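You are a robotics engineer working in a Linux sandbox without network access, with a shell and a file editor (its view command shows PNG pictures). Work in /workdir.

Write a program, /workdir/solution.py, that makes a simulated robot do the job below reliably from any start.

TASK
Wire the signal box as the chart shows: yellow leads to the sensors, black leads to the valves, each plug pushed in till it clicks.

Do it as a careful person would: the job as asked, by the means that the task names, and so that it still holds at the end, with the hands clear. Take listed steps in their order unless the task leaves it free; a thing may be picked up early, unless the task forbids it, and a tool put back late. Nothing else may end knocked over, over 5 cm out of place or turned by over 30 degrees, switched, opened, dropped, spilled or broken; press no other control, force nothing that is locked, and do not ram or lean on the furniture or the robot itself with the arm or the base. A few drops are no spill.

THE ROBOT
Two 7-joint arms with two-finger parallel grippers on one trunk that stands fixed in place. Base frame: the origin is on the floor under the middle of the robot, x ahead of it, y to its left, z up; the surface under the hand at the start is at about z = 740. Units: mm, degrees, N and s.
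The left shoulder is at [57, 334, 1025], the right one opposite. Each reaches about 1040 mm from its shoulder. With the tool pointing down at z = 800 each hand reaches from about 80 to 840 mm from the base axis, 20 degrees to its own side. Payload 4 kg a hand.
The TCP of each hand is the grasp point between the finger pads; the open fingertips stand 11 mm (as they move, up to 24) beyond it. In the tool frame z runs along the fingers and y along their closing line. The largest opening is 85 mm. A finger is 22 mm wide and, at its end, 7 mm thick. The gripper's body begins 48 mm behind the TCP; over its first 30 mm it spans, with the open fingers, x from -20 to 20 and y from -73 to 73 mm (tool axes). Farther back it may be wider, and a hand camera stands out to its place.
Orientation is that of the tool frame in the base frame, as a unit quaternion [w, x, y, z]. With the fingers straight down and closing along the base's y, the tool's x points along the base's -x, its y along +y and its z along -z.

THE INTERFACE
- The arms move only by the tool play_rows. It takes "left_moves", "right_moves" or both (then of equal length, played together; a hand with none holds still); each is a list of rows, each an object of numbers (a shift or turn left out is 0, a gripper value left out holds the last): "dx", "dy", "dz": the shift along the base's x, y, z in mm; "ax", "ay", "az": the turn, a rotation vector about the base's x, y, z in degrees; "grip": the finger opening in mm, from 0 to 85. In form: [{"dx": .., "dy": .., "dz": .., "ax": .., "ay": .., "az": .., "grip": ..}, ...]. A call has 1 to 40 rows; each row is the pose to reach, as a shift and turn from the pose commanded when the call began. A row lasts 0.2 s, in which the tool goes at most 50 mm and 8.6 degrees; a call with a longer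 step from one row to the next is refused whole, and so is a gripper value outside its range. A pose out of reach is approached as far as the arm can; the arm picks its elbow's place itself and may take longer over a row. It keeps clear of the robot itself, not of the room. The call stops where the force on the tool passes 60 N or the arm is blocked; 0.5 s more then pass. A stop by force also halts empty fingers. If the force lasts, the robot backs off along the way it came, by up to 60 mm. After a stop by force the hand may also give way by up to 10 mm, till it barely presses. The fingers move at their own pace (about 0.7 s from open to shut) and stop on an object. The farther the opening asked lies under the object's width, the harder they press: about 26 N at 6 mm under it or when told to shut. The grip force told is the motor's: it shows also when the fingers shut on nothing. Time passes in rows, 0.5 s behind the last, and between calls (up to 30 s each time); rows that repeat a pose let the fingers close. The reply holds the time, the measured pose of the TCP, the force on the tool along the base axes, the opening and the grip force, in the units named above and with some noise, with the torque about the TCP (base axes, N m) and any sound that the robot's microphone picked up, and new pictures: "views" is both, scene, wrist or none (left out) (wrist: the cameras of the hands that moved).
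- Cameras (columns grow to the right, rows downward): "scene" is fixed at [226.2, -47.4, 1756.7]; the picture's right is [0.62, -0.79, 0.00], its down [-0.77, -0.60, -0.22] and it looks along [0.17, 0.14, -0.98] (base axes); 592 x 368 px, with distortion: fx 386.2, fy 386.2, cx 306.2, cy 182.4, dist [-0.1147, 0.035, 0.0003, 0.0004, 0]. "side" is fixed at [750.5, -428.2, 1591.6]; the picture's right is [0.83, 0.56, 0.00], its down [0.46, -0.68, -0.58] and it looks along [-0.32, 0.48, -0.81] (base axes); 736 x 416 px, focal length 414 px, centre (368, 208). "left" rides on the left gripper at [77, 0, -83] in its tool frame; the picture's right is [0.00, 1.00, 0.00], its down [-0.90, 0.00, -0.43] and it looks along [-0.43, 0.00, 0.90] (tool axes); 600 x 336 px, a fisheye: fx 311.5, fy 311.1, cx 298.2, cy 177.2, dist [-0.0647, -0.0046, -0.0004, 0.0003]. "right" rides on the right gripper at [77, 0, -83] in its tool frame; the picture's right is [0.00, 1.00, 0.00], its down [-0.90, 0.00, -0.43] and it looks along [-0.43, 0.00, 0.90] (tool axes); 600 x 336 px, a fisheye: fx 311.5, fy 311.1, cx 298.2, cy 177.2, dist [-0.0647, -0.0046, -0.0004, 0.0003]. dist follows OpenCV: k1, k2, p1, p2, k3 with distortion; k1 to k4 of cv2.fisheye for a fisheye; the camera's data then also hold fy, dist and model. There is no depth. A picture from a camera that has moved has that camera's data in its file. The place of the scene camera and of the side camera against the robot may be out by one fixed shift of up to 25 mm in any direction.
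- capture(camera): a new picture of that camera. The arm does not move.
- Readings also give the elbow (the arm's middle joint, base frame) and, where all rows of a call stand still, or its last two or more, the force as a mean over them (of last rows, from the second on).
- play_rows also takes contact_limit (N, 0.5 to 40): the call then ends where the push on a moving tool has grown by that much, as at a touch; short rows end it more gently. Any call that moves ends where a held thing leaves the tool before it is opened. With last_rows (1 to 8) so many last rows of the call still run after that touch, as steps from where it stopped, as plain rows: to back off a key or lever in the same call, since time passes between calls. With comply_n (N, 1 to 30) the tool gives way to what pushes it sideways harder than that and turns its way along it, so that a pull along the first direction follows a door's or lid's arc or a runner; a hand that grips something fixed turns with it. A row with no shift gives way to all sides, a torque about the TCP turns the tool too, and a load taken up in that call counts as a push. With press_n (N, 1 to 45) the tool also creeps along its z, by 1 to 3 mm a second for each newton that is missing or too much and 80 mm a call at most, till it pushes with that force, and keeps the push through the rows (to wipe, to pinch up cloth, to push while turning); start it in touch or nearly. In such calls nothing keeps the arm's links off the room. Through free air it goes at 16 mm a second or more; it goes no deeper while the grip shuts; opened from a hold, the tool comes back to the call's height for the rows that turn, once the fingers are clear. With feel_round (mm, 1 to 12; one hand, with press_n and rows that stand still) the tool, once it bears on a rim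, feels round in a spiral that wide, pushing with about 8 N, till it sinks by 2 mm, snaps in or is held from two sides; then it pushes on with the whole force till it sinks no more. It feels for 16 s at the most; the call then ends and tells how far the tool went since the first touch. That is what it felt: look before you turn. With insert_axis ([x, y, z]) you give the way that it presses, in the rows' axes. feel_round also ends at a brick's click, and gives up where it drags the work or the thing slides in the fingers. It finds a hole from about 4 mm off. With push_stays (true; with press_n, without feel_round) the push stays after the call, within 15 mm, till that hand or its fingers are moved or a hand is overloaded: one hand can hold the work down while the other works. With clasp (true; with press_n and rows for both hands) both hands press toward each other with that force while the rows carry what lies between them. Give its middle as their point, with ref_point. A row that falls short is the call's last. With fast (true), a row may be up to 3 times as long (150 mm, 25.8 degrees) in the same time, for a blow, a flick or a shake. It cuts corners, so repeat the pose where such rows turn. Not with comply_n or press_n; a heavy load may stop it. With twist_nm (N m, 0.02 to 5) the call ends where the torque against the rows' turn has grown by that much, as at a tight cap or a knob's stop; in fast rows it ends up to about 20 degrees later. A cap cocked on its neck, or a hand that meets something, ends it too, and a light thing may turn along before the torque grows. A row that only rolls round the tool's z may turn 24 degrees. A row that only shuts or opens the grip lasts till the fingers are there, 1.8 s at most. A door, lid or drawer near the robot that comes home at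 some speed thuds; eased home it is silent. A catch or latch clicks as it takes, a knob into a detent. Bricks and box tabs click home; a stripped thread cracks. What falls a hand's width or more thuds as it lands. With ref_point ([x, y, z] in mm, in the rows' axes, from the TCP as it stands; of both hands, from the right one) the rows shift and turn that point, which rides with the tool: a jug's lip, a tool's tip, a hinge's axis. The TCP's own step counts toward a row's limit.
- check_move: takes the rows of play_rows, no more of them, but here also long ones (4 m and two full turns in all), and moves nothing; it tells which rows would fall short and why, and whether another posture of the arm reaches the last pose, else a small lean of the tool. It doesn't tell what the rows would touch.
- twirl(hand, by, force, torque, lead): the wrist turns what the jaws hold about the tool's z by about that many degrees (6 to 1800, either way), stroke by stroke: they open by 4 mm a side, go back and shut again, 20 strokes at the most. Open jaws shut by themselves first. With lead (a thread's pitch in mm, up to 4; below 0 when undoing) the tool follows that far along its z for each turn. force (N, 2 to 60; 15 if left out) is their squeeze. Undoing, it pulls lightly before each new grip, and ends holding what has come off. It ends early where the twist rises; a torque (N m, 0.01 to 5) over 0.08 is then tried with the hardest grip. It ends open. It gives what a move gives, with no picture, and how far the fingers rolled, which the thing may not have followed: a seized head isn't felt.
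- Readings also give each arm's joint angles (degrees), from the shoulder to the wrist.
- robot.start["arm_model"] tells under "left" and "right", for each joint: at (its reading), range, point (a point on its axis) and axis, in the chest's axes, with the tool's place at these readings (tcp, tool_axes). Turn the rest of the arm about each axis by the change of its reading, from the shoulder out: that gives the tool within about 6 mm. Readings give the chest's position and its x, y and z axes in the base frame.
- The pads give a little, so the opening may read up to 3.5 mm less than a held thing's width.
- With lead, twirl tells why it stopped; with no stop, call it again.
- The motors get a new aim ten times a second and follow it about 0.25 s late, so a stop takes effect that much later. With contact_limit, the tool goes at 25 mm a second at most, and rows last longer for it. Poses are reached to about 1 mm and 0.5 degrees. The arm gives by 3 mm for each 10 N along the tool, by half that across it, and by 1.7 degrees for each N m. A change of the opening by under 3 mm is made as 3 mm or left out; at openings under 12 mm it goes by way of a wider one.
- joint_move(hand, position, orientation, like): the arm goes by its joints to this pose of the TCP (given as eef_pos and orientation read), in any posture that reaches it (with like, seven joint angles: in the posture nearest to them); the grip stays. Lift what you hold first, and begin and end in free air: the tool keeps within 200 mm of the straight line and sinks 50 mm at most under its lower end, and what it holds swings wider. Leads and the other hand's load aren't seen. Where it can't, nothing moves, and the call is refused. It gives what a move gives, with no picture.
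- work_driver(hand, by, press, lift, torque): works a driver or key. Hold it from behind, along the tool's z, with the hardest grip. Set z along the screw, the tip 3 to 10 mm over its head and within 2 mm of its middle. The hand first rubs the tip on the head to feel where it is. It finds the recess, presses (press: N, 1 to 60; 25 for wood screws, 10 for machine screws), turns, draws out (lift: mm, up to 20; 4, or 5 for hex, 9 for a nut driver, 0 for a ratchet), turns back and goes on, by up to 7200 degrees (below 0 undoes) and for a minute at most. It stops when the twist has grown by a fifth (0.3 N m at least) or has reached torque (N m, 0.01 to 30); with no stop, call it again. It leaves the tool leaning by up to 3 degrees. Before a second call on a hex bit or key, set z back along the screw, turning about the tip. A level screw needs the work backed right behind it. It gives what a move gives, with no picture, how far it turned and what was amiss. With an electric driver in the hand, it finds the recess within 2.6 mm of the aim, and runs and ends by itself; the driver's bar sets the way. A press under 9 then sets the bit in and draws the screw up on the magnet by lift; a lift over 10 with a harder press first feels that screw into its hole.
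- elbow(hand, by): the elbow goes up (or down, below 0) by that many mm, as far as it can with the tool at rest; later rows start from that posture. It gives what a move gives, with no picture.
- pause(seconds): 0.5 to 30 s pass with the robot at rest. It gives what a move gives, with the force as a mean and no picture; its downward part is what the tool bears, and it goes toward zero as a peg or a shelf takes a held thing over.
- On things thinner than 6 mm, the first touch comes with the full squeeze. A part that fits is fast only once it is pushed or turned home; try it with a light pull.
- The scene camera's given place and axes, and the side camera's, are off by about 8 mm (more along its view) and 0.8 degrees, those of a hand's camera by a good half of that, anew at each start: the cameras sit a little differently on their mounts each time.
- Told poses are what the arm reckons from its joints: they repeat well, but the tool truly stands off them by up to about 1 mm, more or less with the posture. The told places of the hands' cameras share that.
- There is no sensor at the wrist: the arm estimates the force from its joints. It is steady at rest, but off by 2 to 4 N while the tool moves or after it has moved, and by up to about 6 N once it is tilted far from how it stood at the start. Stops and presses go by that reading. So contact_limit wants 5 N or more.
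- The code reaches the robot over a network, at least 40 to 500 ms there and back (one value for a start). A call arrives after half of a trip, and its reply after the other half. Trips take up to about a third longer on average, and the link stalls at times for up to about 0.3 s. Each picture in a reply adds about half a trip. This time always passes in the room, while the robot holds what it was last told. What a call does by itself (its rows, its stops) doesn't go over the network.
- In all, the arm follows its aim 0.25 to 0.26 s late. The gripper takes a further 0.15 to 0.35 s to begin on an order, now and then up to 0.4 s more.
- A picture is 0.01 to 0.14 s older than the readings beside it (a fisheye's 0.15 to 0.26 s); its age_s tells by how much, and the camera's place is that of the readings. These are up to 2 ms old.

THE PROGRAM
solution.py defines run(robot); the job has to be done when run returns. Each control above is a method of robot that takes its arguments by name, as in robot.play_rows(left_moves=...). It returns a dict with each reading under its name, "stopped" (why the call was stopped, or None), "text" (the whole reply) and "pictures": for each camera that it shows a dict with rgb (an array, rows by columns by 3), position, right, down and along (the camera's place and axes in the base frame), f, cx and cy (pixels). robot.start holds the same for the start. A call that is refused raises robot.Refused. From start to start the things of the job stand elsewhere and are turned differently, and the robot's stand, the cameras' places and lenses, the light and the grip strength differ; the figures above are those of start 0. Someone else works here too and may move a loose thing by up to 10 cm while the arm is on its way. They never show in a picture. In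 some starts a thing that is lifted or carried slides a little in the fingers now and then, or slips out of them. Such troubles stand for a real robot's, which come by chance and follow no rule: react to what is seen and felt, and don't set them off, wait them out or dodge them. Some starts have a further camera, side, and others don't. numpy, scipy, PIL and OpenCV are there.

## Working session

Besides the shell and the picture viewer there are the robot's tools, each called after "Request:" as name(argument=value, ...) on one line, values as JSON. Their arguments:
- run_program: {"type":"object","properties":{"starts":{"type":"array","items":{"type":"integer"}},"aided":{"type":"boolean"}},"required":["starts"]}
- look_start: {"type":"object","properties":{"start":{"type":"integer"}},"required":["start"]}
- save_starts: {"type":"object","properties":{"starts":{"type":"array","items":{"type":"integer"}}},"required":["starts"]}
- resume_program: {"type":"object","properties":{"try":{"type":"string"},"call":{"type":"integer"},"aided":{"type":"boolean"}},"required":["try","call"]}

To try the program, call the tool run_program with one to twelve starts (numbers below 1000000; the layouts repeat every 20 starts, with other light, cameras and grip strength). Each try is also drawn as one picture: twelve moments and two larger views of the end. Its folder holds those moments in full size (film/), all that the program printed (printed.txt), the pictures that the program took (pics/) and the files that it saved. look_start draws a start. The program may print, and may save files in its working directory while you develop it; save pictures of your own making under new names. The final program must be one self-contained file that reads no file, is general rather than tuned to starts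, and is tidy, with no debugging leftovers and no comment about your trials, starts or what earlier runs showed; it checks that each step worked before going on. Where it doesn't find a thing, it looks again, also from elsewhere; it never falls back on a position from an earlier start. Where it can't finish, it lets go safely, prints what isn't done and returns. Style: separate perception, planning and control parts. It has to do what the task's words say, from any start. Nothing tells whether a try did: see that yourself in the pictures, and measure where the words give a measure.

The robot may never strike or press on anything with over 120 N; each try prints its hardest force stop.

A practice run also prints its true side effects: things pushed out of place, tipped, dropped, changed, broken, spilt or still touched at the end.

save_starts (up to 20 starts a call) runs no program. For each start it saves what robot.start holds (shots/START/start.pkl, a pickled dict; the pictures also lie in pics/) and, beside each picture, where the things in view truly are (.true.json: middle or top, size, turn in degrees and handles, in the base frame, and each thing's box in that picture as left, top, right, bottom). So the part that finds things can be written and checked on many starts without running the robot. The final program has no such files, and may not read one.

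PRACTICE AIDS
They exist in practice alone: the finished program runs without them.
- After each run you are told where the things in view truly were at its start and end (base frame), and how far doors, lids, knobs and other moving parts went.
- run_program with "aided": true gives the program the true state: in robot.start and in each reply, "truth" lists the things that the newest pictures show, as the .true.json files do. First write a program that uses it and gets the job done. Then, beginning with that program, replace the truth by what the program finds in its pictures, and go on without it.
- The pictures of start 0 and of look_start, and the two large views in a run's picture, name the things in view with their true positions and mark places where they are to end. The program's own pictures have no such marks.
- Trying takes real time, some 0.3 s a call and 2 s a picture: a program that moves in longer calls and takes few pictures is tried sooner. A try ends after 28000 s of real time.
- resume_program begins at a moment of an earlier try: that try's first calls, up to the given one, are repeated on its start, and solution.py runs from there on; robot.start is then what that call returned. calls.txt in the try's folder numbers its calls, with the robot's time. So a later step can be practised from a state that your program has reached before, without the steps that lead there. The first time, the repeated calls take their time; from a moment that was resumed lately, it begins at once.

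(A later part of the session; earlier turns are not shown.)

```bash
cd /workdir && cat src/d_leads.py
```

```text
class BenchMap:
    """A part of the bench from above, a cell to the mm, as some views show it past the seated plugs."""
    STRIDE = 8      # cells between those whose pixels are worked out in full
    LEVEL = 2.5     # between the layers of a volume, the lowest of which runs through cables that lie on the bench
    HEIGHTS = np.arange(CABLE_RADIUS, SOCKET_HEIGHT + RAIL_TOP, LEVEL)

    def __init__(self, views, seated, about=None, radius=None):
        self.views, self.rail = views, views[0].rail
        self.seated = np.vstack([np.empty((0, 4)), *(self.rail.seated(socket).balls for socket in seated)])
        self.corner, self.shape = np.array([0.0, 520.0]), (420, 1040)
        if about is not None:
            self.corner, self.shape = self.rail.local(about)[:2].round() + radius, (2 * radius, 2 * radius)

    def cell(self, points):
        return self.corner - self.rail.local(points)[..., :2]

    def point(self, cells, height, rail=None):
        return (rail or self.rail).point(*np.moveaxis(self.corner - cells, -1, 0), height - SOCKET_HEIGHT)

    def read(self, layer, points, outside=0.0):
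        return ndimage.map_coordinates(layer, np.moveaxis(self.cell(points), -1, 0), order=1, cval=outside)

    def marked(self, cable, height, margin):
        """The cells through which a traced cable runs within a margin of that height."""
        cells = np.zeros(self.shape, np.uint8)
        for cell in self.cell(cable[abs(cable[:, 2] - self.rail.bench - height) < margin]).round().astype(int):
            cv2.circle(cells, cell[::-1].tolist(), 3, 1, -1)
        return cells > 0

    def lookup(self, view, height):
        """For each cell at that height: its pixel, how finely it is seen, and whether bench lies behind it."""
        rows, columns = self.shape
        cells = np.mgrid[:rows + self.STRIDE:self.STRIDE, :columns + self.STRIDE:self.STRIDE]
        plane = self.point(np.moveaxis(cells, 0, -1), height, view.rail)
        rays = view.position - plane
        behind = view.rail.local(view.shadow(plane, view.rail.bench))[..., 0]
        coarse = np.dstack([view.project(plane), 200 * rays[..., 2] / (rays ** 2).sum(-1), behind])
        fine = cv2.warpAffine(coarse.astype(np.float32), self.STRIDE * np.eye(2, 3), (columns, rows))
        return fine[..., :2].copy(), fine[..., 2], fine[..., 3] < -2

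    def read_volume(self, volume, points):
        levels = (points[..., 2] - self.rail.bench - CABLE_RADIUS) / self.LEVEL
        return ndimage.map_coordinates(volume, [levels.clip(0), *np.moveaxis(self.cell(points), -1, 0)], order=1)

    def blend(self, tint, height):
        """That tint at that height, each cell from the views that see it best."""
        total, weights = 0.0, np.float32(1e-7)
        for view in self.views:
            pixels, fineness, on_bench = self.lookup(view, height)
            weight = cv2.remap(view.sharp * view.beside(self.seated), pixels, None, cv2.INTER_LINEAR) * fineness ** 8
            total = total + weight * on_bench * cv2.remap(view.tints[tint], pixels, None, cv2.INTER_LINEAR)
            weights = weights + weight
        return total / weights

    def volume(self, colour):
        """Layers that tell how far all views agree on a cable of that colour at each place: up to 1, 0.6 if unseen."""
        sums = np.tile(np.float32([0.006, 0.01]), (len(self.HEIGHTS), *self.shape, 1))
        for view in self.views:
            pixels, fineness, on_bench = self.lookup(view, 0.0)
            tint, weight = (cv2.remap(layer, pixels, None, cv2.INTER_LINEAR)
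                            for layer in (view.tints[colour], view.sharp ** 0.25 * view.beside(self.seated)))
            weight *= fineness ** 2 * on_bench
            plan = np.dstack([weight * np.minimum(cv2.GaussianBlur(tint, (0, 0), 1.1) / 0.8, 1), weight])
            # What the camera sees on the bench may be higher up, and then nearer to the place under the camera.
            ahead, left, up = view.rail.local(view.position)
            for layer, part in zip(sums, self.HEIGHTS / (up + SOCKET_HEIGHT)):
                shrink = np.c_[(1 - part) * np.eye(2), part * (self.corner - [ahead, left])[::-1]]
                layer += cv2.warpAffine(plan, shrink, self.shape[::-1])
        return sums[..., 0] / sums[..., 1]


class Clutter:
    """How high the things on a bench map stand, but for one plug and its cable.

    A place in the air counts as taken if it has a lead's colour in every view that can see it: two or more,
    unless another cable was traced there. A place on the bench also counts if no view shows it.
    """
    LOW = 15.0

    def __init__(self, bench, plug, cable, others):
        self.bench = bench
        own = np.vstack([plug.balls, np.c_[cable, np.full(len(cable), CABLE_RADIUS + 0.4)]])
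        layers = [np.dstack([np.maximum(view.tints[colour], view.tints["metal"]) for colour in COLOURS]
                            + [view.clear * view.beside(own)]) for view in bench.views]
        shown = sum(cv2.remap(view.clear, bench.lookup(view, 0.0)[0], None, cv2.INTER_LINEAR) for view in bench.views)
        traced = np.vstack([np.empty((0, 3)), *(lead.cable for lead in others)])
        self.maps = np.array([CABLE_RADIUS * (shown < 0.5)] * 2, np.float32)
        for height in np.arange(CABLE_RADIUS, SOCKET_HEIGHT + 3, 3.0):
            least, witnesses = np.ones(bench.shape + (2,), np.float32), 0
            for view, layer in zip(bench.views, layers):
                pixels, _, on_bench = bench.lookup(view, height)
                seen = cv2.remap(layer, pixels, None, cv2.INTER_LINEAR)
                usable = on_bench & (seen[..., 2] > 0.5)
                least[usable] = np.minimum(least, seen[..., :2])[usable]
                witnesses = witnesses + usable
            taken = (least.max(-1) > 0.6) & ((witnesses > (height > CABLE_RADIUS)) | bench.marked(traced, height, 4))
            self.maps[:1 + (height < self.LOW), taken] = height
        for cell, radius in zip(bench.cell(bench.seated[:, :3]).round().astype(int), bench.seated[:, 3]):
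            for layer in self.maps:
                cv2.circle(layer, cell[::-1].tolist(), round(radius + 1), SOCKET_HEIGHT + radius + 6, -1)

    def heights(self, points, hanging=True):
        """Over the bench at these points, with or without the cables that hang in the air."""
        return self.bench.read(self.maps[0 if hanging else 1], points, outside=CABLE_RADIUS)

    def cover(self, place, ahead, aside, hanging=True):
        """How much of a box round a place is taken, as lengths of cable across it."""
        cells = place.point(*np.mgrid[ahead[0]:ahead[1]:2.0, -aside:aside + 1:2.0].reshape(2, -1))
        return (self.heights(cells, hanging) > 1).sum() / (2.2 * aside)


@lru_cache(None)
def plug_patterns(yaw):
    """Weights that answer to a plug of that heading on a bench map: on its colour, and on metal."""
    rows, columns = np.mgrid[-34:35, -34:35]
    ahead, left, _ = np.moveaxis(np.dstack([-rows, -columns, 0 * rows]) @ frame(yaw), -1, 0)

    def zone(rear, front, inner, outer):
        inside = (np.clip(np.minimum(ahead - rear, front - ahead) + 0.5, 0, 1)
                  * np.clip(np.minimum(abs(left) - inner, outer - abs(left)) + 0.5, 0, 1))
        return (inside / inside.sum()).astype(np.float32)

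    return np.array([0.3 * zone(-10, 10, -1, 3) + 0.6 * zone(-10, 10, 3, 6) + 0.35 * zone(-22, -12, -1, 2.5)
                     + 0.1 * zone(-33, -22, -1, 2) - 0.4 * zone(-11, 14, 8.5, 12) - 0.25 * zone(-28, -15, 6, 9)
                     - 0.25 * zone(14, 20, -1, 6) - 0.3 * zone(20, 30, -1, 6),
                     0.5 * zone(13, 19, -1, 4) - 0.5 * zone(5, 25, 11, 15) - 0.25 * zone(-10, 10, -1, 6)])


def find_plugs(bench, colour):
    """The plugs of that colour that lie on a bench map, the plainest first."""
    layers = np.array([bench.blend(tint, BARREL_RADIUS) for tint in (colour, "metal")])
    blobs = cv2.blur(layers[0], (9, 9)) - 0.6 * cv2.blur(layers[0], (35, 35))
    cells = np.argwhere(blobs > max(0.25, np.partition(blobs.ravel(), -5000)[-5000]))
    yaws = np.arange(-180, 180, 6)
    patterns = np.array([plug_patterns(yaw) for yaw in yaws])
    margin = patterns.shape[-1] // 2
    windows = np.lib.stride_tricks.sliding_window_view(np.pad(layers, ((0, 0),) + ((margin, margin),) * 2),
                                                       patterns.shape[1:])[0]
    answers = np.vstack([np.tensordot(windows[tuple(part.T)], patterns, ((1, 2, 3),) * 2)
                         for part in np.array_split(cells, 10)])
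    scores, plugs, spine = answers.max(1), [], np.arange(-15, 16, 3)
    for index in np.argsort(-scores)[:(scores > 0.75).sum()]:
        plug = Plug(bench.point(cells[index], BARREL_RADIUS), yaws[answers[index].argmax()] + bench.rail.yaw,
                    score=scores[index])
        on_bench = bench.rail.local(plug.centre)[0] > -BENCH_DEPTH
        if on_bench and all(distances(plug.point(spine), other.point(spine)).min() > 8 for other in plugs):
            plugs.append(plug)
    return plugs


def ranks(rows):
    """For each row of whole numbers, how many rows before it are the same."""
    keys = rows @ 2000.0 ** np.arange(rows.shape[1])
    order = np.argsort(keys, kind="stable")
    return (np.arange(len(keys)) - np.searchsorted(keys[order], keys[order]))[np.argsort(order)]


class Strand:
    """The smooth ways that a cable may take from a plug to its own middle, by a beam search through a volume."""
    STEP, KEPT = 5.0, 1000
    HALF = int(CABLE_LENGTH / 2 / STEP)
    MISS = (0, 0.25, 1), (3, 0.75, 0)       # what a step costs, by how plainly a cable is seen there
    BENDS, SWINGS = np.radians([(bend, swing) for bend, gap in ((0, 360), (5, 60), (11, 45), (19, 60), (29, 60))
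                                for swing in range(0, 360, gap)]).T
    TURNS = np.c_[np.cos(BENDS), np.sin(BENDS) * np.cos(SWINGS), np.sin(BENDS) * np.sin(SWINGS)]

    def __init__(self, bench, volume, plug):
        places, ways, costs = plug.point(BOOT_END)[None], -plug.axes[None, :, 0], np.zeros(1)
        self.beams = [(places, ways, costs, [0])]
        for _ in range(self.HALF + 6):
            across = unit(np.cross(UP, ways) + 1e-6)
            ways = (self.TURNS @ np.stack([ways, across, np.cross(ways, across)], 1)).reshape(-1, 3)
            places = np.repeat(places, len(self.TURNS), 0)
            heights = places[:, 2] - bench.rail.bench - CABLE_RADIUS
            ways[:, 2] = np.maximum(ways[:, 2], -heights / self.STEP)
            places += self.STEP * ways
            costs = (costs[:, None] + self.BENDS + 5 * self.BENDS ** 2).ravel()
            costs += np.interp(bench.read_volume(volume, places), *self.MISS) + heights / 500
            kept = self.prune(places, ways, costs)
            places, ways, costs = places[kept], unit(ways[kept]), costs[kept]
            self.beams.append((places, ways, costs, kept // len(self.TURNS)))

    def prune(self, places, ways, costs):
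        """The cheapest ways, but for doubles, and not too many at one place lest they crowd out other branches."""
        kept = np.argsort(costs)
        states = np.c_[places / [2.5, 2.5, 5], (ways * [4, 4, 2.4]).round() @ [1, 9, 81]].round()
        kept = kept[ranks(states[kept]) == 0]
        return kept[np.argsort(costs[kept] + 0.2 * ranks((places[kept] / 10).round()))[:self.KEPT]]

    def path(self, count, node):
        points = []
        for places, _, _, parents in self.beams[count::-1]:
            points.append(places[node])
            node = parents[node]
        return np.array(points[::-1])

    @staticmethod
    def marks(places, ways, length, costs):
        """Points for the ends of ways, such that the square of a distance between two is a cost of joining them."""
        return np.c_[places / [3, 3, 4], 2.5 * ways, np.full(len(costs), length / 8), np.sqrt(costs)]

    @cached_property
    def ends(self):
        """Its ways of about half a cable's length: the count and node of each, and a tree of their marks."""
        beams = list(enumerate(self.beams))[self.HALF - 5:]
        marks = [self.marks(places, ways, count * self.STEP, costs) for count, (places, ways, costs, _) in beams]
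        nodes = [(count, node) for count, beam in beams for node in range(len(beam[0]))]
        return nodes, spatial.KDTree(np.vstack(marks))

    def join(self, other):
        """The cost and the path of the best cable that two halves make; their best ways, if they do not meet."""
        (places, ways, costs, _), (nodes, tree) = self.beams[self.HALF], other.ends
        wanted = self.marks(places, -ways, CABLE_LENGTH - self.HALF * self.STEP, 0 * costs)
        misfits, matches = tree.query(wanted, distance_upper_bound=7)
        totals = costs + misfits ** 2
        best = totals.argmin()
        if totals[best] > 55:
            return 55.0, np.vstack([self.path(self.HALF, 0), other.path(self.HALF, 0)[::-1]])
        return totals[best], np.vstack([self.path(self.HALF, best)[:-1], other.path(*nodes[matches[best]])[::-1]])


def possible_leads(bench, colour, plugs):
    """The lead that each two of these plugs would make."""
    volume, leads = bench.volume(colour), []
    strands = {plug: Strand(bench, volume, plug) for plug in plugs}
    for first, second in itertools.combinations(plugs, 2):
        cost, cable = strands[first].join(strands[second])
        leads.append(Lead(colour, (first, second), cable, cost - 18))
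    return leads


def surprise(lead, earlier, seated):
    """How unlike any of the earlier leads this one lies; with none, how unlike a fresh one."""
    if not earlier:
        first, second = lead.plugs
        spacing = np.linalg.norm(first.centre - second.centre)
        return min(abs(spacing - 50) / 10 + abs(wrap(first.yaw - second.yaw)) / 20, 4)
    moves = [np.linalg.norm([new.centre - old.centre for new, old in zip(lead.plugs, plugs)], axis=1)
             / (HANDLED_DRIFT if other.handled or other.sockets - seated else USUAL_DRIFT)
             for other in earlier if other.sockets & seated == lead.sockets
             for plugs in (other.plugs, other.plugs[::-1])]
    return min([1.2 * np.log1p(move ** 2).sum() for move in moves] + [20.0 if lead.loose else 30.0])


def faintness(lead, plain):
    return sum(20 * max(plain - plug.score, 0) for plug in lead.loose)


def find_pairings(bench, colour, seated, earlier):
    """The likeliest ways in which the plugs of a colour hang together, as far as they are seen; the best is first.

    Plain plugs and cables speak for a pairing, and so does little change since a likely one of the earlier ones.
    """
    @lru_cache(None)
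    def overlap(first, second):
        return (spatial.distance_matrix(*(lead.cable * [1, 1, 0.5] for lead in (first, second))).min(1) < 3.3).sum() / 5

    def fits(lead, others):
        return (not any(plug in other.plugs for plug in lead.plugs for other in others)
                and sum(len(other.loose) for other in (lead, *others)) <= loose)

    sockets = sorted(seated & SOCKETS_OF[colour])
    loose = len(SOCKETS_OF[colour] - seated)
    candidates = find_plugs(bench, colour)[:loose + 6] if loose else []
    leads = possible_leads(bench, colour, [*map(bench.rail.seated, sockets), *candidates])
    gains = {lead: 40 - min(lead.doubt, LOST) - faintness(lead, 1.25) for lead in leads}
    found = []
    for old in earlier:
        surprises = {lead: surprise(lead, old.leads, seated) for lead in leads}
        pairings = [Pairing(frozenset(), old.history, old.looks / 2)]
        for lead in sorted(leads, key=lambda lead: surprises[lead] - gains[lead])[:30]:
            pairings += [Pairing(part.leads | {lead}, part.history - surprises[lead],
                                 part.looks + gains[lead] - sum(overlap(lead, other) for other in part.leads))
                         for part in pairings if fits(lead, part.leads)]
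        found += pairings
    best = {pairing.leads: pairing for pairing in sorted(found, key=lambda pairing: pairing.merit)}
    found = sorted(best.values(), key=lambda pairing: -pairing.merit)[:8]
    return [pairing for pairing in found if pairing.merit > found[0].merit - 20]


def likeliest_leads(pairings):
    """The leads of the best pairing; the doubt about each grows with faint plugs and with close rivals."""
    def doubt(lead):
        rival = max((pairing.merit for pairing in pairings if lead not in pairing.leads), default=-np.inf)
        return min(lead.doubt, LOST) + faintness(lead, 1.05) + max(rival + 8 - pairings[0].merit, 0)

    return [replace(lead, doubt=doubt(lead)) for lead in pairings[0].leads]


def plug_edges(plug, view):
    """Points on the edge of a plug's coloured part as that camera sees it, and the way out at each."""
    along = plug.axes[:, 0]
    sight = unit(plug.centre - view.position)
    across = unit(np.cross(along, sight))
    near = np.cross(along, across)
    edges = []      # along, across, toward the camera; then the way out: along, across
    for side in (1, -1):
        edges += [(s, side * np.interp(s, *PLUG_SHAPE), 0, 0, side) for s in (*np.linspace(-9, 9, 7), -15, -17, -19)]
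        edges += [(BARREL_END, side * t, np.sqrt(40 - t * t), 1, 0) for t in (0.7, 2.1, 3.5)]
        edges += [(-BARREL_END, side * 5.4, -3.0 * np.sign(sight @ along), -0.8, side * 0.6)]
    edges = np.array(edges)
    out = edges[:, 3:] @ np.array([along, across])
    return plug.centre + edges[:, :3] @ np.array([along, across, near]), unit(out - np.outer(out @ sight, sight))


def edge_contrast(views, colour, plug):
    """How well the views show a plug's outline at that place (up to 1)."""
    contrasts = []
    for view in views:
        points, out = plug_edges(plug, view)
        contrasts.append(np.subtract(*view.sample(view.tints[colour], np.array([points - 1.2 * out, points + 1.2 * out]))))
    return np.mean(contrasts)


def settle_plug(views, colour, plug, propped):
    """Moves a plug onto the nearest edges in close views, taken one after the other.

    It lies flat on the bench unless it is propped up on something. Gives it as it lay in the last view,
    scored by its edge contrast, and how far it rolled from view to view.
    """
    roll = 0.0
    for search in (3.0, 3.0, 2.0, 1.2)[not propped:]:
        steps = np.arange(-search, search + 0.01, 0.1)[:, None]
        slopes, offsets, weights = [], [], []
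        for age, view in enumerate(reversed(views)):
            then = replace(plug, centre=plug.point(0.0, -age * roll))
            points, out = plug_edges(then, view)
            drop = np.subtract(*(view.sample(view.shades[colour], points + (steps + gap)[..., None] * out)
                                 for gap in (-0.6, 0.6)))
            drop *= np.exp(-(steps / search) ** 2 / 4)
            crest = np.maximum(drop - 0.7 * drop.max(0), 0) + 1e-9
            offsets.append((crest * steps).sum(0) / crest.sum(0))
            weights.append(np.clip(drop.max(0) / 0.4, 0, 1) ** 2)
            way, lever = out @ plug.axes, np.radians((points - then.centre) @ plug.axes[:, 0])
            slopes.append(np.c_[way, lever[:, None] * way[:, 1:], -age * way[:, 1], np.ones(len(way))])
        slopes, offsets, weights = np.vstack(slopes), np.hstack(offsets), np.hstack(weights)
        # The unknowns: the shift along the plug's axes, its yaw, pitch and roll, and how far the edges are blurred out.
        usual = np.array([0, 0, views[0].rail.bench + BARREL_RADIUS - plug.centre[2], 0, -plug.pitch, -roll, 0])
        stiffness = 0.7 / np.array([10, 10, 6, 20, 20, 0.03, 0.5] if propped else [10, 10, 0.15, 20, 0.1, 0.3, 0.5])
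        change = optimize.least_squares(lambda x: np.r_[weights * (slopes @ x - offsets), stiffness * (x - usual)],
                                        np.zeros(7), loss="cauchy", f_scale=0.4).x
        plug = Plug(plug.point(*change[:3]), plug.yaw + change[3], plug.pitch + change[4])
        roll += change[5]
    score = np.mean([edge_contrast([view], colour, replace(plug, centre=plug.point(0.0, -age * roll)))
                     for age, view in enumerate(reversed(views))])
    return replace(plug, score=score), abs(roll)


def fit_plug(views, colour, guess):
    """The best that settle_plug makes of some places round a guess; it counts as flat unless it is plainly not."""
    def merit(fit):
        return fit[0].score - 0.05 * fit[1]

    flat = max((settle_plug(views, colour, Plug(guess.point(ahead), guess.yaw + turn), False)
                for ahead in (0, -4, 4) for turn in (0, -12, 12, -24, 24)), key=merit)
    propped = max((settle_plug(views, colour, Plug(flat[0].point(0.0, 0.0, up), flat[0].yaw, pitch), True)
                   for up, pitch in ((0, 0), (3, -14), (3, 14), (6, 0), (7, -22), (7, 22))), key=merit)
    # The end of the barrel is hard to see from behind, which makes plugs seem to dip.
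    plug = replace(propped[0], pitch=propped[0].pitch + 2.5)
    plain = abs(plug.pitch) > 4 and plug.centre[2] > views[0].rail.bench + 8 and merit(propped) > merit(flat) - 0.01
    return (plug, propped[1]) if plain else flat


def find_again(bench, colour, plug):
    """A plug as close views show it, or None if it does not lie still and plain near where it was seen."""
    def change(found):
        return np.linalg.norm((found.centre - plug.centre)[:2]) + 0.25 * abs(wrap(found.yaw - plug.yaw))

    near = [found for found in find_plugs(bench, colour) if change(found) < 22]
    if not near:
        return None
    found, roll = fit_plug(bench.views, colour, min(near, key=lambda found: change(found) - 20 * found.score))
    return found if found.score > 0.45 and roll < 0.8 else None


def trace_again(bench, colour, plug, others):
    """The first half of a plug's cable as close views show it, apart from the leads that are plainly others."""
    volume = bench.volume(colour)
    theirs = np.zeros(volume.shape, bool)
    for lead in others:
        if lead.doubt < TANGLED:
            theirs |= np.array([bench.marked(lead.cable, height, 7) for height in bench.HEIGHTS])
    strand = Strand(bench, np.where(theirs, np.minimum(volume, 0.35), volume), plug)
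    return strand.path(strand.HALF, 0)


def follow_cable(bench, colour, cable, plug):
    """The first stretch of a cable, a point to the mm, moved to where close views now show it.

    Also gives for each point a doubt (0 to 1) whether the cable is there, and without another one beside it.
    """
    stations = np.arange(0, 200.0)
    lengths = np.r_[0, np.linalg.norm(np.diff(cable, axis=0), axis=1).cumsum()]
    path = np.transpose([np.interp(stations, lengths, values) for values in cable.T])
    path += np.outer(1 - stations / 200, plug.point(BOOT_END) - path[0]) * [1, 1, 0]
    lying = bench.rail.bench + np.interp(stations, (0, 45), (BARREL_RADIUS, CABLE_RADIUS))
    lift = ndimage.gaussian_filter1d(path[:, 2] - lying, 5)
    path[:, 2] = lying + lift * np.interp(lift, (3, 8), (0, 1))
    sideways = unit(np.cross(UP, ndimage.gaussian_filter1d(np.gradient(path, axis=0), 4, axis=0)) + 1e-9)
    shifts = np.arange(-4, 4.1, 0.25)
    seen = bench.read_volume(bench.volume(colour), path[:, None] + shifts[:, None] * sideways[:, None])
    best = shifts[(ndimage.gaussian_filter(seen, (5, 5)) - 0.006 * shifts ** 2).argmax(1)]
    path += ndimage.gaussian_filter1d(best, 3)[:, None] * sideways
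    across, widths = path[:, None] + np.arange(-5.5, 6)[:, None] * sideways[:, None], np.full(len(path), np.inf)
    for view in bench.views:
        width = np.minimum(view.sample(view.tints[colour], across) / 0.7, 1).sum(1)
        widths = np.minimum(widths, np.where(view.sample(view.clear, across).min(1) > 0.5, width, np.inf))
    return path, np.interp(widths, (1.3, 3.3, 6, 8.5), (1, 0, 0, 1))


def seating(views, colour, socket):
    """How far the plug in a socket stands out from home, or None if there is none. Its cable may pull it askew."""
    def contrast(view, gap, yaw, pitch):
        centre = view.rail.socket(socket) - (COLLAR_END + gap) * frame(view.rail.yaw + yaw, pitch)[:, 0]
        return edge_contrast([view], colour, Plug(centre, view.rail.yaw + yaw, pitch))

    nearest = sorted(views, key=lambda view: np.linalg.norm(view.position - view.rail.socket(socket)))[:2]
    best, gap = max((np.mean([contrast(view, gap, yaw, pitch) for view in nearest]), gap)
                    for gap, yaw, pitch in itertools.product(np.arange(-1.5, 10, 0.5), range(-6, 7, 3), (-4, 0, 4)))
    return gap if best > 0.32 else None
```

```bash
cd /workdir && cat src/e_plan.py
```

```text
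# =============================================================================
# Planning
# =============================================================================
# Options are weighed by costs: about 1 is a slight risk, and HOPELESS is as bad as having to pull a plug free.

HOPELESS = 8.0
WRIST_BEHIND_TCP = 310.0
PLUG_OPENINGS = {21.0: 0.0, 17.0: 0.7}                          # with their costs
PLUG_GRIPS = {-1.0: 0.0, -4.5: 0.4, 2.0: 0.6, -8.0: 1.2}        # places along the barrel, with their costs
CABLE_OPENINGS = {13.0: 0.0, 9.0: 0.7}
COMB_OPENING = 26.0
BARREL_WIDTHS, BOOT_WIDTHS, CABLE_WIDTHS = (12.2, 13.5), (1.5, 9.5), (1.5, 5.8)     # what the shut fingers read
SIDESTEP_HEIGHT = 16.0
PULL_HEIGHT = 13.0


class Reach:
    """What one arm can do near the rail."""

    def __init__(self, start, hand):
        chest = np.array(start["chest position"]), np.array(start["chest axes"])
        shoulder, elbow, wrist = chest[0] + np.array(start["arm_model"][hand]["point"])[1::2] @ chest[1]
        self.shoulder = shoulder
        self.length = np.linalg.norm(elbow - shoulder) + np.linalg.norm(wrist - elbow)
        self.side = 1 if hand == "left" else -1

    def spare(self, pose):
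        """How much farther the arm could stretch."""
        return self.length - np.linalg.norm(pose.tcp - WRIST_BEHIND_TCP * pose.tool[:, 2] - self.shoulder)

    def nearest_yaw(self, yaw):
        """The heading nearest to that one which the wrist can turn to."""
        return self.side * np.clip(self.side * wrap(yaw), -52, 120)

    def eased(self, pose):
        """A pose for looking at the bench, leaned toward the shoulder as far as it takes to reach it."""
        pivot = np.r_[pose.tcp[:2], BENCH_Z]
        turn = Rotation.from_rotvec(unit(np.cross(UP, self.shoulder - pivot)), degrees=True).as_matrix()
        eased = pose
        for _ in range(30):
            if self.spare(eased) < 40:
                eased = Pose(pivot + turn @ (eased.tcp - pivot), turn @ eased.tool)
        lowest = [leaned.place(np.vstack(finger_hulls(WIDE_OPEN)))[:, 2].min() for leaned in (pose, eased)]
        return eased.shifted(UP * (lowest[0] - lowest[1]))

    def strain(self, rail, pose, opening):
        """The cost of a pose: 0 for an easy one, infinite out of reach or too near the rail."""
        spare, yaw = self.spare(pose), bearing(np.cross(pose.tool[:, 1], UP))
        if spare < 25 or abs(self.nearest_yaw(yaw) - yaw) > 0.1:
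            return np.inf
        corners = rail.local(pose.place(np.vstack(finger_hulls(opening))))
        room = np.maximum(-corners[:, 0], corners[:, 2] - RAIL_TOP).min()
        return np.inf if room < 1.5 else (max(100 - spare, 0) / 45) ** 2 + (max(5 - room, 0) / 2) ** 2


@dataclass
class Grasp:
    """How to take a thing: the fingers, that far open, come down through the poses of the way and shut at the pose.

    If the way ends elsewhere, they open there and comb along the thing, which pushes its neighbours aside.
    """
    cost: float
    hold: Hold = None
    pose: Pose = None
    opening: float = None
    way: tuple = ()
    widths: tuple = BARREL_WIDTHS


def bench_hold(radius, pitch, along=0.0):
    """The hold on a round thing that lies on the bench, in which the fingertips just miss the bench."""
    lean = np.radians(pitch)
    tips = 0.15 * radius + FINGER_HALF_WIDTH * abs(np.sin(lean))
    return Hold(np.array([along, 0.0, fingertip(2 * radius) + (tips - radius) / np.cos(lean)]), pitch)


def choose_roll(reach, rail, hold, socket):
    """The easiest roll of the hand about a held plug for pushing it into a socket: (cost, roll)."""
    home = rail.seated(socket)
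    return min((reach.strain(rail, hold.pose(home, roll), max(PLUG_OPENINGS)) + (roll / 14) ** 2, roll)
               for roll in range(-24, 25, 6))


def effort(reach, rail, plug, socket):
    """Roughly what it costs that arm to take a plug and push it in, were nothing in the way."""
    costs = [np.inf]
    for pitch in (0, 6, 12, 18):
        holds = {along: bench_hold(BARREL_RADIUS, pitch, along) for along in (-1.0, -8.0)}
        cost = min(reach.strain(rail, hold.pose(plug), min(PLUG_OPENINGS)) + PLUG_GRIPS[along]
                   for along, hold in holds.items()) + (pitch / 8) ** 2
        if cost < min(costs):
            costs.append(cost + choose_roll(reach, rail, holds[-1.0], socket)[0])
    return min(costs)


def hindrance(clutter, pose, opening, hanging=True):
    """The cost of what gets under or between open fingers that sink to a pose."""
    x, y = np.mgrid[-12:12.1:1.5, -opening / 2 + 0.75:opening / 2:1.5].reshape(2, -1)
    depths = []
    for points in (finger_undersides(opening), np.c_[x, y, np.full(len(x), fingertip(opening))]):
        points = pose.place(points)
        depths.append(clutter.heights(points, hanging) - (points[:, 2] - clutter.bench.rail.bench))
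    depths = np.hstack(depths)
    return 3 * min((depths > 0.5).sum() / 25, 1) + (depths > 7).sum() / 2


def choose_descent(reach, rail, clutter, pose, openings, limit):
    """The best way down to a pose for less than a limit: (cost, opening, poses).

    With a sidestep the fingers sink beside it, and nudge hanging cables away as they move over.
    """
    best = (limit, None, None)
    for opening, tightness in openings.items():
        if reach.strain(rail, pose, opening) + tightness + hindrance(clutter, pose, opening, hanging=False) > best[0]:
            continue
        for sidestep in (0, -8, 8, -15, 15, -23, 23):
            over = pose.shifted(SIDESTEP_HEIGHT * UP)
            way = (over.shifted(sidestep * pose.tool[:, 1]), over, pose)
            cost = tightness + max(reach.strain(rail, part, opening) for part in way[::2])
            if sidestep:
                cost += 2 + abs(sidestep) / 12 + hindrance(clutter, pose, opening, hanging=False)
            if cost < best[0]:
                cost += hindrance(clutter, way[0] if sidestep else pose, opening)
                best = min(best, (cost, opening, way), key=lambda option: option[0])
    return best


def choose_grasp(reach, rail, clutter, plug, cable, doubts, socket):
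    """The best way for an arm to take a plug so that it can push it into a socket; the cost is that of the clutter.

    The fingers land at its barrel, or astride its cable.
    """
    landings = [(None, 0.0)]
    for at in range(10, 60, 7):
        run = (plug.centre - cable[at]) @ plug.axes[:, 0]
        swept = clutter.cover(plug, (-max(run, 12), 12), 7, hanging=False)
        landings.append((cable[at], 2.5 + run / 40 + min(swept, 2) + 8 * doubts[max(at - 11, 4):at + 12].mean()))
    total, best = np.inf, Grasp(np.inf)
    for (landing, combing), pitch in itertools.product(landings, sorted(range(-4, 21, 2), key=abs)):
        for along, oddness in PLUG_GRIPS.items() if landing is None else [(-1.0, abs(pitch) / 6)]:
            hold = replace(bench_hold(BARREL_RADIUS, pitch, along), pitch=pitch - plug.pitch)
            pose = down = hold.pose(plug)
            ease, openings = choose_roll(reach, rail, hold, socket)[0] + (pitch / 8) ** 2, PLUG_OPENINGS
            if landing is not None:
                down, openings = pose.shifted((landing - plug.point(along)) * [1, 1, 0]), CABLE_OPENINGS
                ease += reach.strain(rail, pose, COMB_OPENING)
            known = ease + combing + oddness
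            if known < total:
                cost, opening, way = choose_descent(reach, rail, clutter, down, openings, total - known)
                if way:
                    total = known + cost
                    best = Grasp(total - ease - reach.strain(rail, down, opening), hold, pose, opening, way)
    return best


def way_out(rail, grasp):
    """Shifts that draw a gripped plug back from under what the fingers have pushed aside, but not toward the rail."""
    back, ahead = unit(grasp.pose.tool[:, 0] * [1, 1, 0]), rail.axes[:, 0]
    landing, over = (pose.tcp - grasp.pose.tcp for pose in (grasp.way[-1], grasp.way[0]))
    low = (10 + max(landing @ back, 0)) * back + 2 * UP
    return [shift - ahead * max(shift @ ahead, 0) for shift in (low, low + over - landing)]


def regrasp(reach, rail, socket, gap):
    """The best way for an arm to take a plug that stands out of a socket by a gap."""
    plug, opening = Plug(rail.seated(socket).point(-gap), rail.yaw), max(PLUG_OPENINGS)
    holds = [bench_hold(BARREL_RADIUS, pitch, -1.0) for pitch in (0, 6, 12, 18)]
    costs = [reach.strain(rail, hold.pose(plug), opening) + (hold.pitch / 8) ** 2 for hold in holds]
    hold = holds[np.argmin(costs)]
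    pose = hold.pose(plug)
    return Grasp(min(costs), hold, pose, opening, (pose.shifted(SIDESTEP_HEIGHT * UP), pose))


def before_socket(rail, socket):
    """Where a plug that has come out of a socket is laid down."""
    return Plug(rail.seated(socket).point(-55, 0, BARREL_RADIUS + 6 - SOCKET_HEIGHT), rail.yaw)


def awkwardness(reaches, rail, clutter, places, socket):
    """Of some (cost, plug, anything), the one that costs least with the plug to be taken from there."""
    def crowded(plug):
        ahead, left, _ = rail.local(plug.centre)
        return ((max(-190 - ahead, abs(left) - 350, 0) / 18) ** 2
                + 0.4 * HOPELESS * min(2 * clutter.cover(plug, (-18, 18), 24), 1)
                + HOPELESS * min(2 * clutter.cover(plug, (-24, 16), 20, hanging=False), 1))

    places = sorted(((cost + crowded(plug), plug, rest) for cost, plug, rest in places), key=lambda place: place[0])
    places = [(cost + min(3 * HOPELESS, *(effort(reach, rail, plug, socket) for reach in reaches)), plug, rest)
              for cost, plug, rest in places[:60]]
    return min(places, key=lambda place: place[0], default=(np.inf, None, None))


def choose_rest(reach, reaches, rail, clutter, plug, hold, socket):
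    """A free place near where it was taken, for laying a held plug down."""
    places = []
    for ahead, left in itertools.product(range(-45, 61, 15), range(-60, 61, 15)):
        rest = Plug(np.r_[plug.point(ahead, left)[:2], rail.bench + BARREL_RADIUS + 3], plug.yaw)
        places.append((np.hypot(ahead, left) / 40 + reach.strain(rail, hold.pose(rest), max(PLUG_OPENINGS)), rest, None))
    return awkwardness(reaches, rail, clutter, places, socket)[1]


def crowding(plug, balls, blur):
    """The cost to be expected from taking a plug beside a thing whose place is known to within blur."""
    ahead, left, up = ((balls[:, :3] - plug.centre) @ plug.axes).T
    top = up + BARREL_RADIUS + balls[:, 3]
    aside = np.interp(top, (5, 13, 25, 42, 48), (14, 16, 22, 25, 40)) + balls[:, 3] - abs(left)
    along = np.interp(top, (42, 48), (9, 18)) + 0.5 * balls[:, 3] - abs(ahead + 2)
    harm = np.where(balls[:, 3] > 3, HOPELESS, 0.45 * HOPELESS)
    return (harm * special.ndtr(aside / blur) * special.ndtr(along / blur)).max()


def laid_lead(rail, wire):
    """Roughly how the lead of a finished wire comes to lie."""
    first, second = SOCKETS[list(wire.sockets)]
    part = np.linspace(-1, 1, 83)
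    out = 1 - abs(part)
    depth = COLLAR_END - BOOT_END + out * np.sqrt(CABLE_LENGTH ** 2 - 1.3 * (first - second) ** 2) / 2
    left = (first + second) / 2 + (second - first) / 2 * np.sign(part) * (1 - out ** 2)
    away = np.hypot(depth - COLLAR_END, (second - first) / 2 * out ** 2)
    up = np.interp(away, (60, 200), (-CABLE_RADIUS, CABLE_RADIUS - SOCKET_HEIGHT))
    return Lead(wire.colour, tuple(map(rail.seated, wire.sockets)), rail.point(-depth, left, up))


def sweeping(rail, lead, laid, other):
    """The cost of the plugs of another lead that the cable of a lead rolls away as it is drawn to where it is laid."""
    cable = lead.cable_from(max(lead.plugs, key=lambda plug: rail.local(plug.centre)[1]))
    cable = cable[np.linspace(0, len(cable) - 1, len(laid.cable)).astype(int)]
    path = np.linspace(cable, laid.cable, 24)[1:].reshape(-1, 3)
    dragging = path[rail.local(path)[:, 0] < -110]
    plugs = np.array([plug.centre for plug in other.loose])
    return 0.5 * HOPELESS * special.ndtr((14 - distances(plugs, dragging).min(1)) / 8).max()


def left_behind(rail, plug, partner, socket):
    """Where the partner comes to lie when a lead's first plug is put in, and the cost of the doubt about that.

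    If the plug moves well away from it, the springy cable only turns it outward; else it rolls off.
    """
    (ahead, left, _), (own_ahead, own_left, up) = rail.local(plug.centre), rail.local(partner.centre)
    outward = np.sign(own_left - left)
    spacing = (own_left - SOCKETS[socket]) * outward
    wider = max(spacing - 60, 0)
    own_ahead = min(own_ahead + 8 + 0.32 * (-COLLAR_END - ahead) * np.exp(-wider / 100), -PIN_END)
    own_left += outward * (30 * np.exp(-wider / 50) - max(spacing - 320, 0))
    yaw = outward * min(0.17 * wider + 0.35 * (-COLLAR_END - own_ahead), 85)
    doubt = min((max(135 - spacing, 0) / 35) ** 2 + (max(spacing - 250, 0) / 45) ** 2, HOPELESS)
    return Plug(rail.point(own_ahead, own_left, up), rail.yaw + yaw), doubt


@dataclass
class Step:
    """One plug of a lead, and the socket that it goes into."""
    lead: Lead
    plug: Plug
    socket: int


def misplaced(leads, wires, seated):
    """The sockets of the leads that cannot come to be wired as the chart shows."""
    return [socket for lead in leads for socket in lead.sockets
            if not any(seated & set(wire.sockets) == lead.sockets for wire in wires)]


def ways_to_wire(rail, lead, wires, seated):
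    """Each way to go on with a lead: its wire, its cost of its own, and its plugs to take, each with its socket."""
    loose = sorted(lead.loose, key=lambda plug: -rail.local(plug.centre)[1])
    for wire in wires:
        empty = [socket for socket in wire.sockets if socket not in seated]
        if wire.colour != lead.colour or len(empty) != len(loose) or not lead.sockets <= set(wire.sockets):
            continue
        for first, (plug, socket) in enumerate(zip(loose, empty)):
            moves, cost = [(plug, socket)], crowding(plug, lead.balls(but=plug), 3)
            if len(loose) == 2:
                partner, doubt = left_behind(rail, plug, loose[1 - first], socket)
                moves.append((partner, empty[1 - first]))
                cost += doubt
            yield wire, cost, moves


def choose_step(reaches, rail, wires, leads, seated, failures):
    """The first step of the order of work in which the fingers meet the fewest other plugs and cables.

    leads are the unfinished ones, and failures(point) tells how often a step has failed there.
    None if nothing can be done.
    """
    laid = {wire: laid_lead(rail, wire) for wire in wires}
    things = {lead: lead.balls() for lead in leads} | {wire: lead.balls() for wire, lead in laid.items()}
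    options = []
    for lead in leads:
        for wire, cost, moves in ways_to_wire(rail, lead, wires, seated):
            cost += sum(0.5 * min(HOPELESS * 1.5, *(effort(reach, rail, *move) for reach in reaches)) for move in moves)
            nuisance = {thing: sum(crowding(plug, balls, 3 + 7 * later + 5 * (thing in wires))
                                   for later, (plug, _) in enumerate(moves))
                        + (0 if thing in wires else sweeping(rail, lead, laid[wire], thing))
                        for thing, balls in things.items() if thing is not lead}
            options.append((wire, cost, nuisance, Step(lead, *moves[0])))

    @lru_cache(None)
    def cheapest(waiting, finished):
        best = (np.inf if waiting else 0.0, None)
        for wire, cost, nuisance, step in options:
            if step.lead in waiting and wire not in finished:
                others = waiting - {step.lead}
                total = (cost + sum(nuisance[thing] for thing in others | finished)
                         + 5 * sum(len(other.sockets) for other in others)
                         + 0.9 * cheapest(others, finished | {wire})[0])
                if len(waiting) == len(leads):
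                    total += 2.5 * failures(step.plug.centre) + 0.4 * max(step.lead.doubt - 4, 0)
                best = min(best, (total, step), key=lambda option: option[0])
        return best

    total, step = cheapest(frozenset(leads), frozenset(wire for wire in wires if seated >= set(wire.sockets)))
    log("plan", total)
    return step


def best_grip(reach, rail, clutter, pieces, widths):
    """The best way to grip one of some thin pieces, each given with a cost: (piece, grasp), or None."""
    best, limit = None, 3 * HOPELESS
    for pitch, (piece, known) in itertools.product((0, 5, 10, 20), pieces):
        if known + pitch / 5 < limit:
            hold = bench_hold(min(piece.centre[2] - rail.bench, BARREL_RADIUS), pitch)
            pose = hold.pose(piece)
            known += pitch / 5 + 2 * hindrance(clutter, pose, min(CABLE_OPENINGS), hanging=False)
            cost, opening, way = choose_descent(reach, rail, clutter, pose, CABLE_OPENINGS, limit - known)
            if way:
                best, limit = (piece, Grasp(known + cost, hold, pose, opening, way, widths)), known + cost
    return best


def pulling_grips(reach, rail, clutter, plug, cable, doubts):
    """The best grip on each stretch of a plug's cable, and on its pin and its boot if the plug is seen plainly."""
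    def piece(point, yaw):
        return Plug(np.r_[point[:2], max(point[2], rail.bench + CABLE_RADIUS)], wrap(yaw))

    groups = [([(piece(cable[at] - 8 * UP, bearing(cable[at - 8] - cable[at + 8]) + turn),
                 at / 60 + 2 * (turn != 0) + 18 * doubts[at - 10:at + 11].mean())
                for turn, at in itertools.product((0, -20, 20, 180), stations)], CABLE_WIDTHS)
              for stations in np.arange(14, 158, 3).reshape(-1, 6)]
    if plug.score > 0.45:
        groups += [([(piece(plug.point(along), plug.yaw + turn), 1.5 + 2 * (turn != 0)) for turn in (0, 180)], widths)
                   for along, widths in ((PIN_END + 4, CABLE_WIDTHS), (BOOT_END - 4, BOOT_WIDTHS))]
    return list(filter(None, (best_grip(reach, rail, clutter, *group) for group in groups)))


def choose_pull(reach, reaches, rail, clutter, grips, plug, socket):
    """How to pull on a plug's pin or cable so that the plug trails to a free and handy place.

    Gives the cost, and the piece that is gripped with the grasp and the pose to pull to.
    """
    options = []
    for (piece, grasp), turn, distance in itertools.product(grips, range(-75, 76, 15), (30, 50, 75, 110)):
        heading, length = bearing(plug.centre - piece.centre), np.linalg.norm(plug.centre - piece.centre)
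        swing = turn - 2 * np.degrees(np.arctan(np.tan(np.radians(turn / 2)) * np.exp(-distance / length)))
        way = Plug(piece.centre, heading + turn)
        end = grasp.hold.pose(Plug(way.point(-distance), reach.nearest_yaw(piece.yaw + swing)))
        place = way.point(-distance) + length * frame(heading + swing)[:, 0]
        by_pin = length < 40 and abs(wrap(heading - plug.yaw)) > 150
        trailed = Plug(np.r_[place[:2], rail.bench + BARREL_RADIUS], wrap(heading + swing + 180 * by_pin))
        cost = (grasp.cost + distance / 70 + (turn / 50) ** 2 + reach.strain(rail, end, grasp.opening)
                + 1.5 * HOPELESS * min(clutter.cover(way, (-distance - 14, -10), 13), 1.5))
        if rail.local(end.tcp)[0] > 35 - BENCH_DEPTH:
            options.append((cost, trailed, (piece, grasp, end)))
    return awkwardness(reaches, rail, clutter, options, socket)[::2]
```

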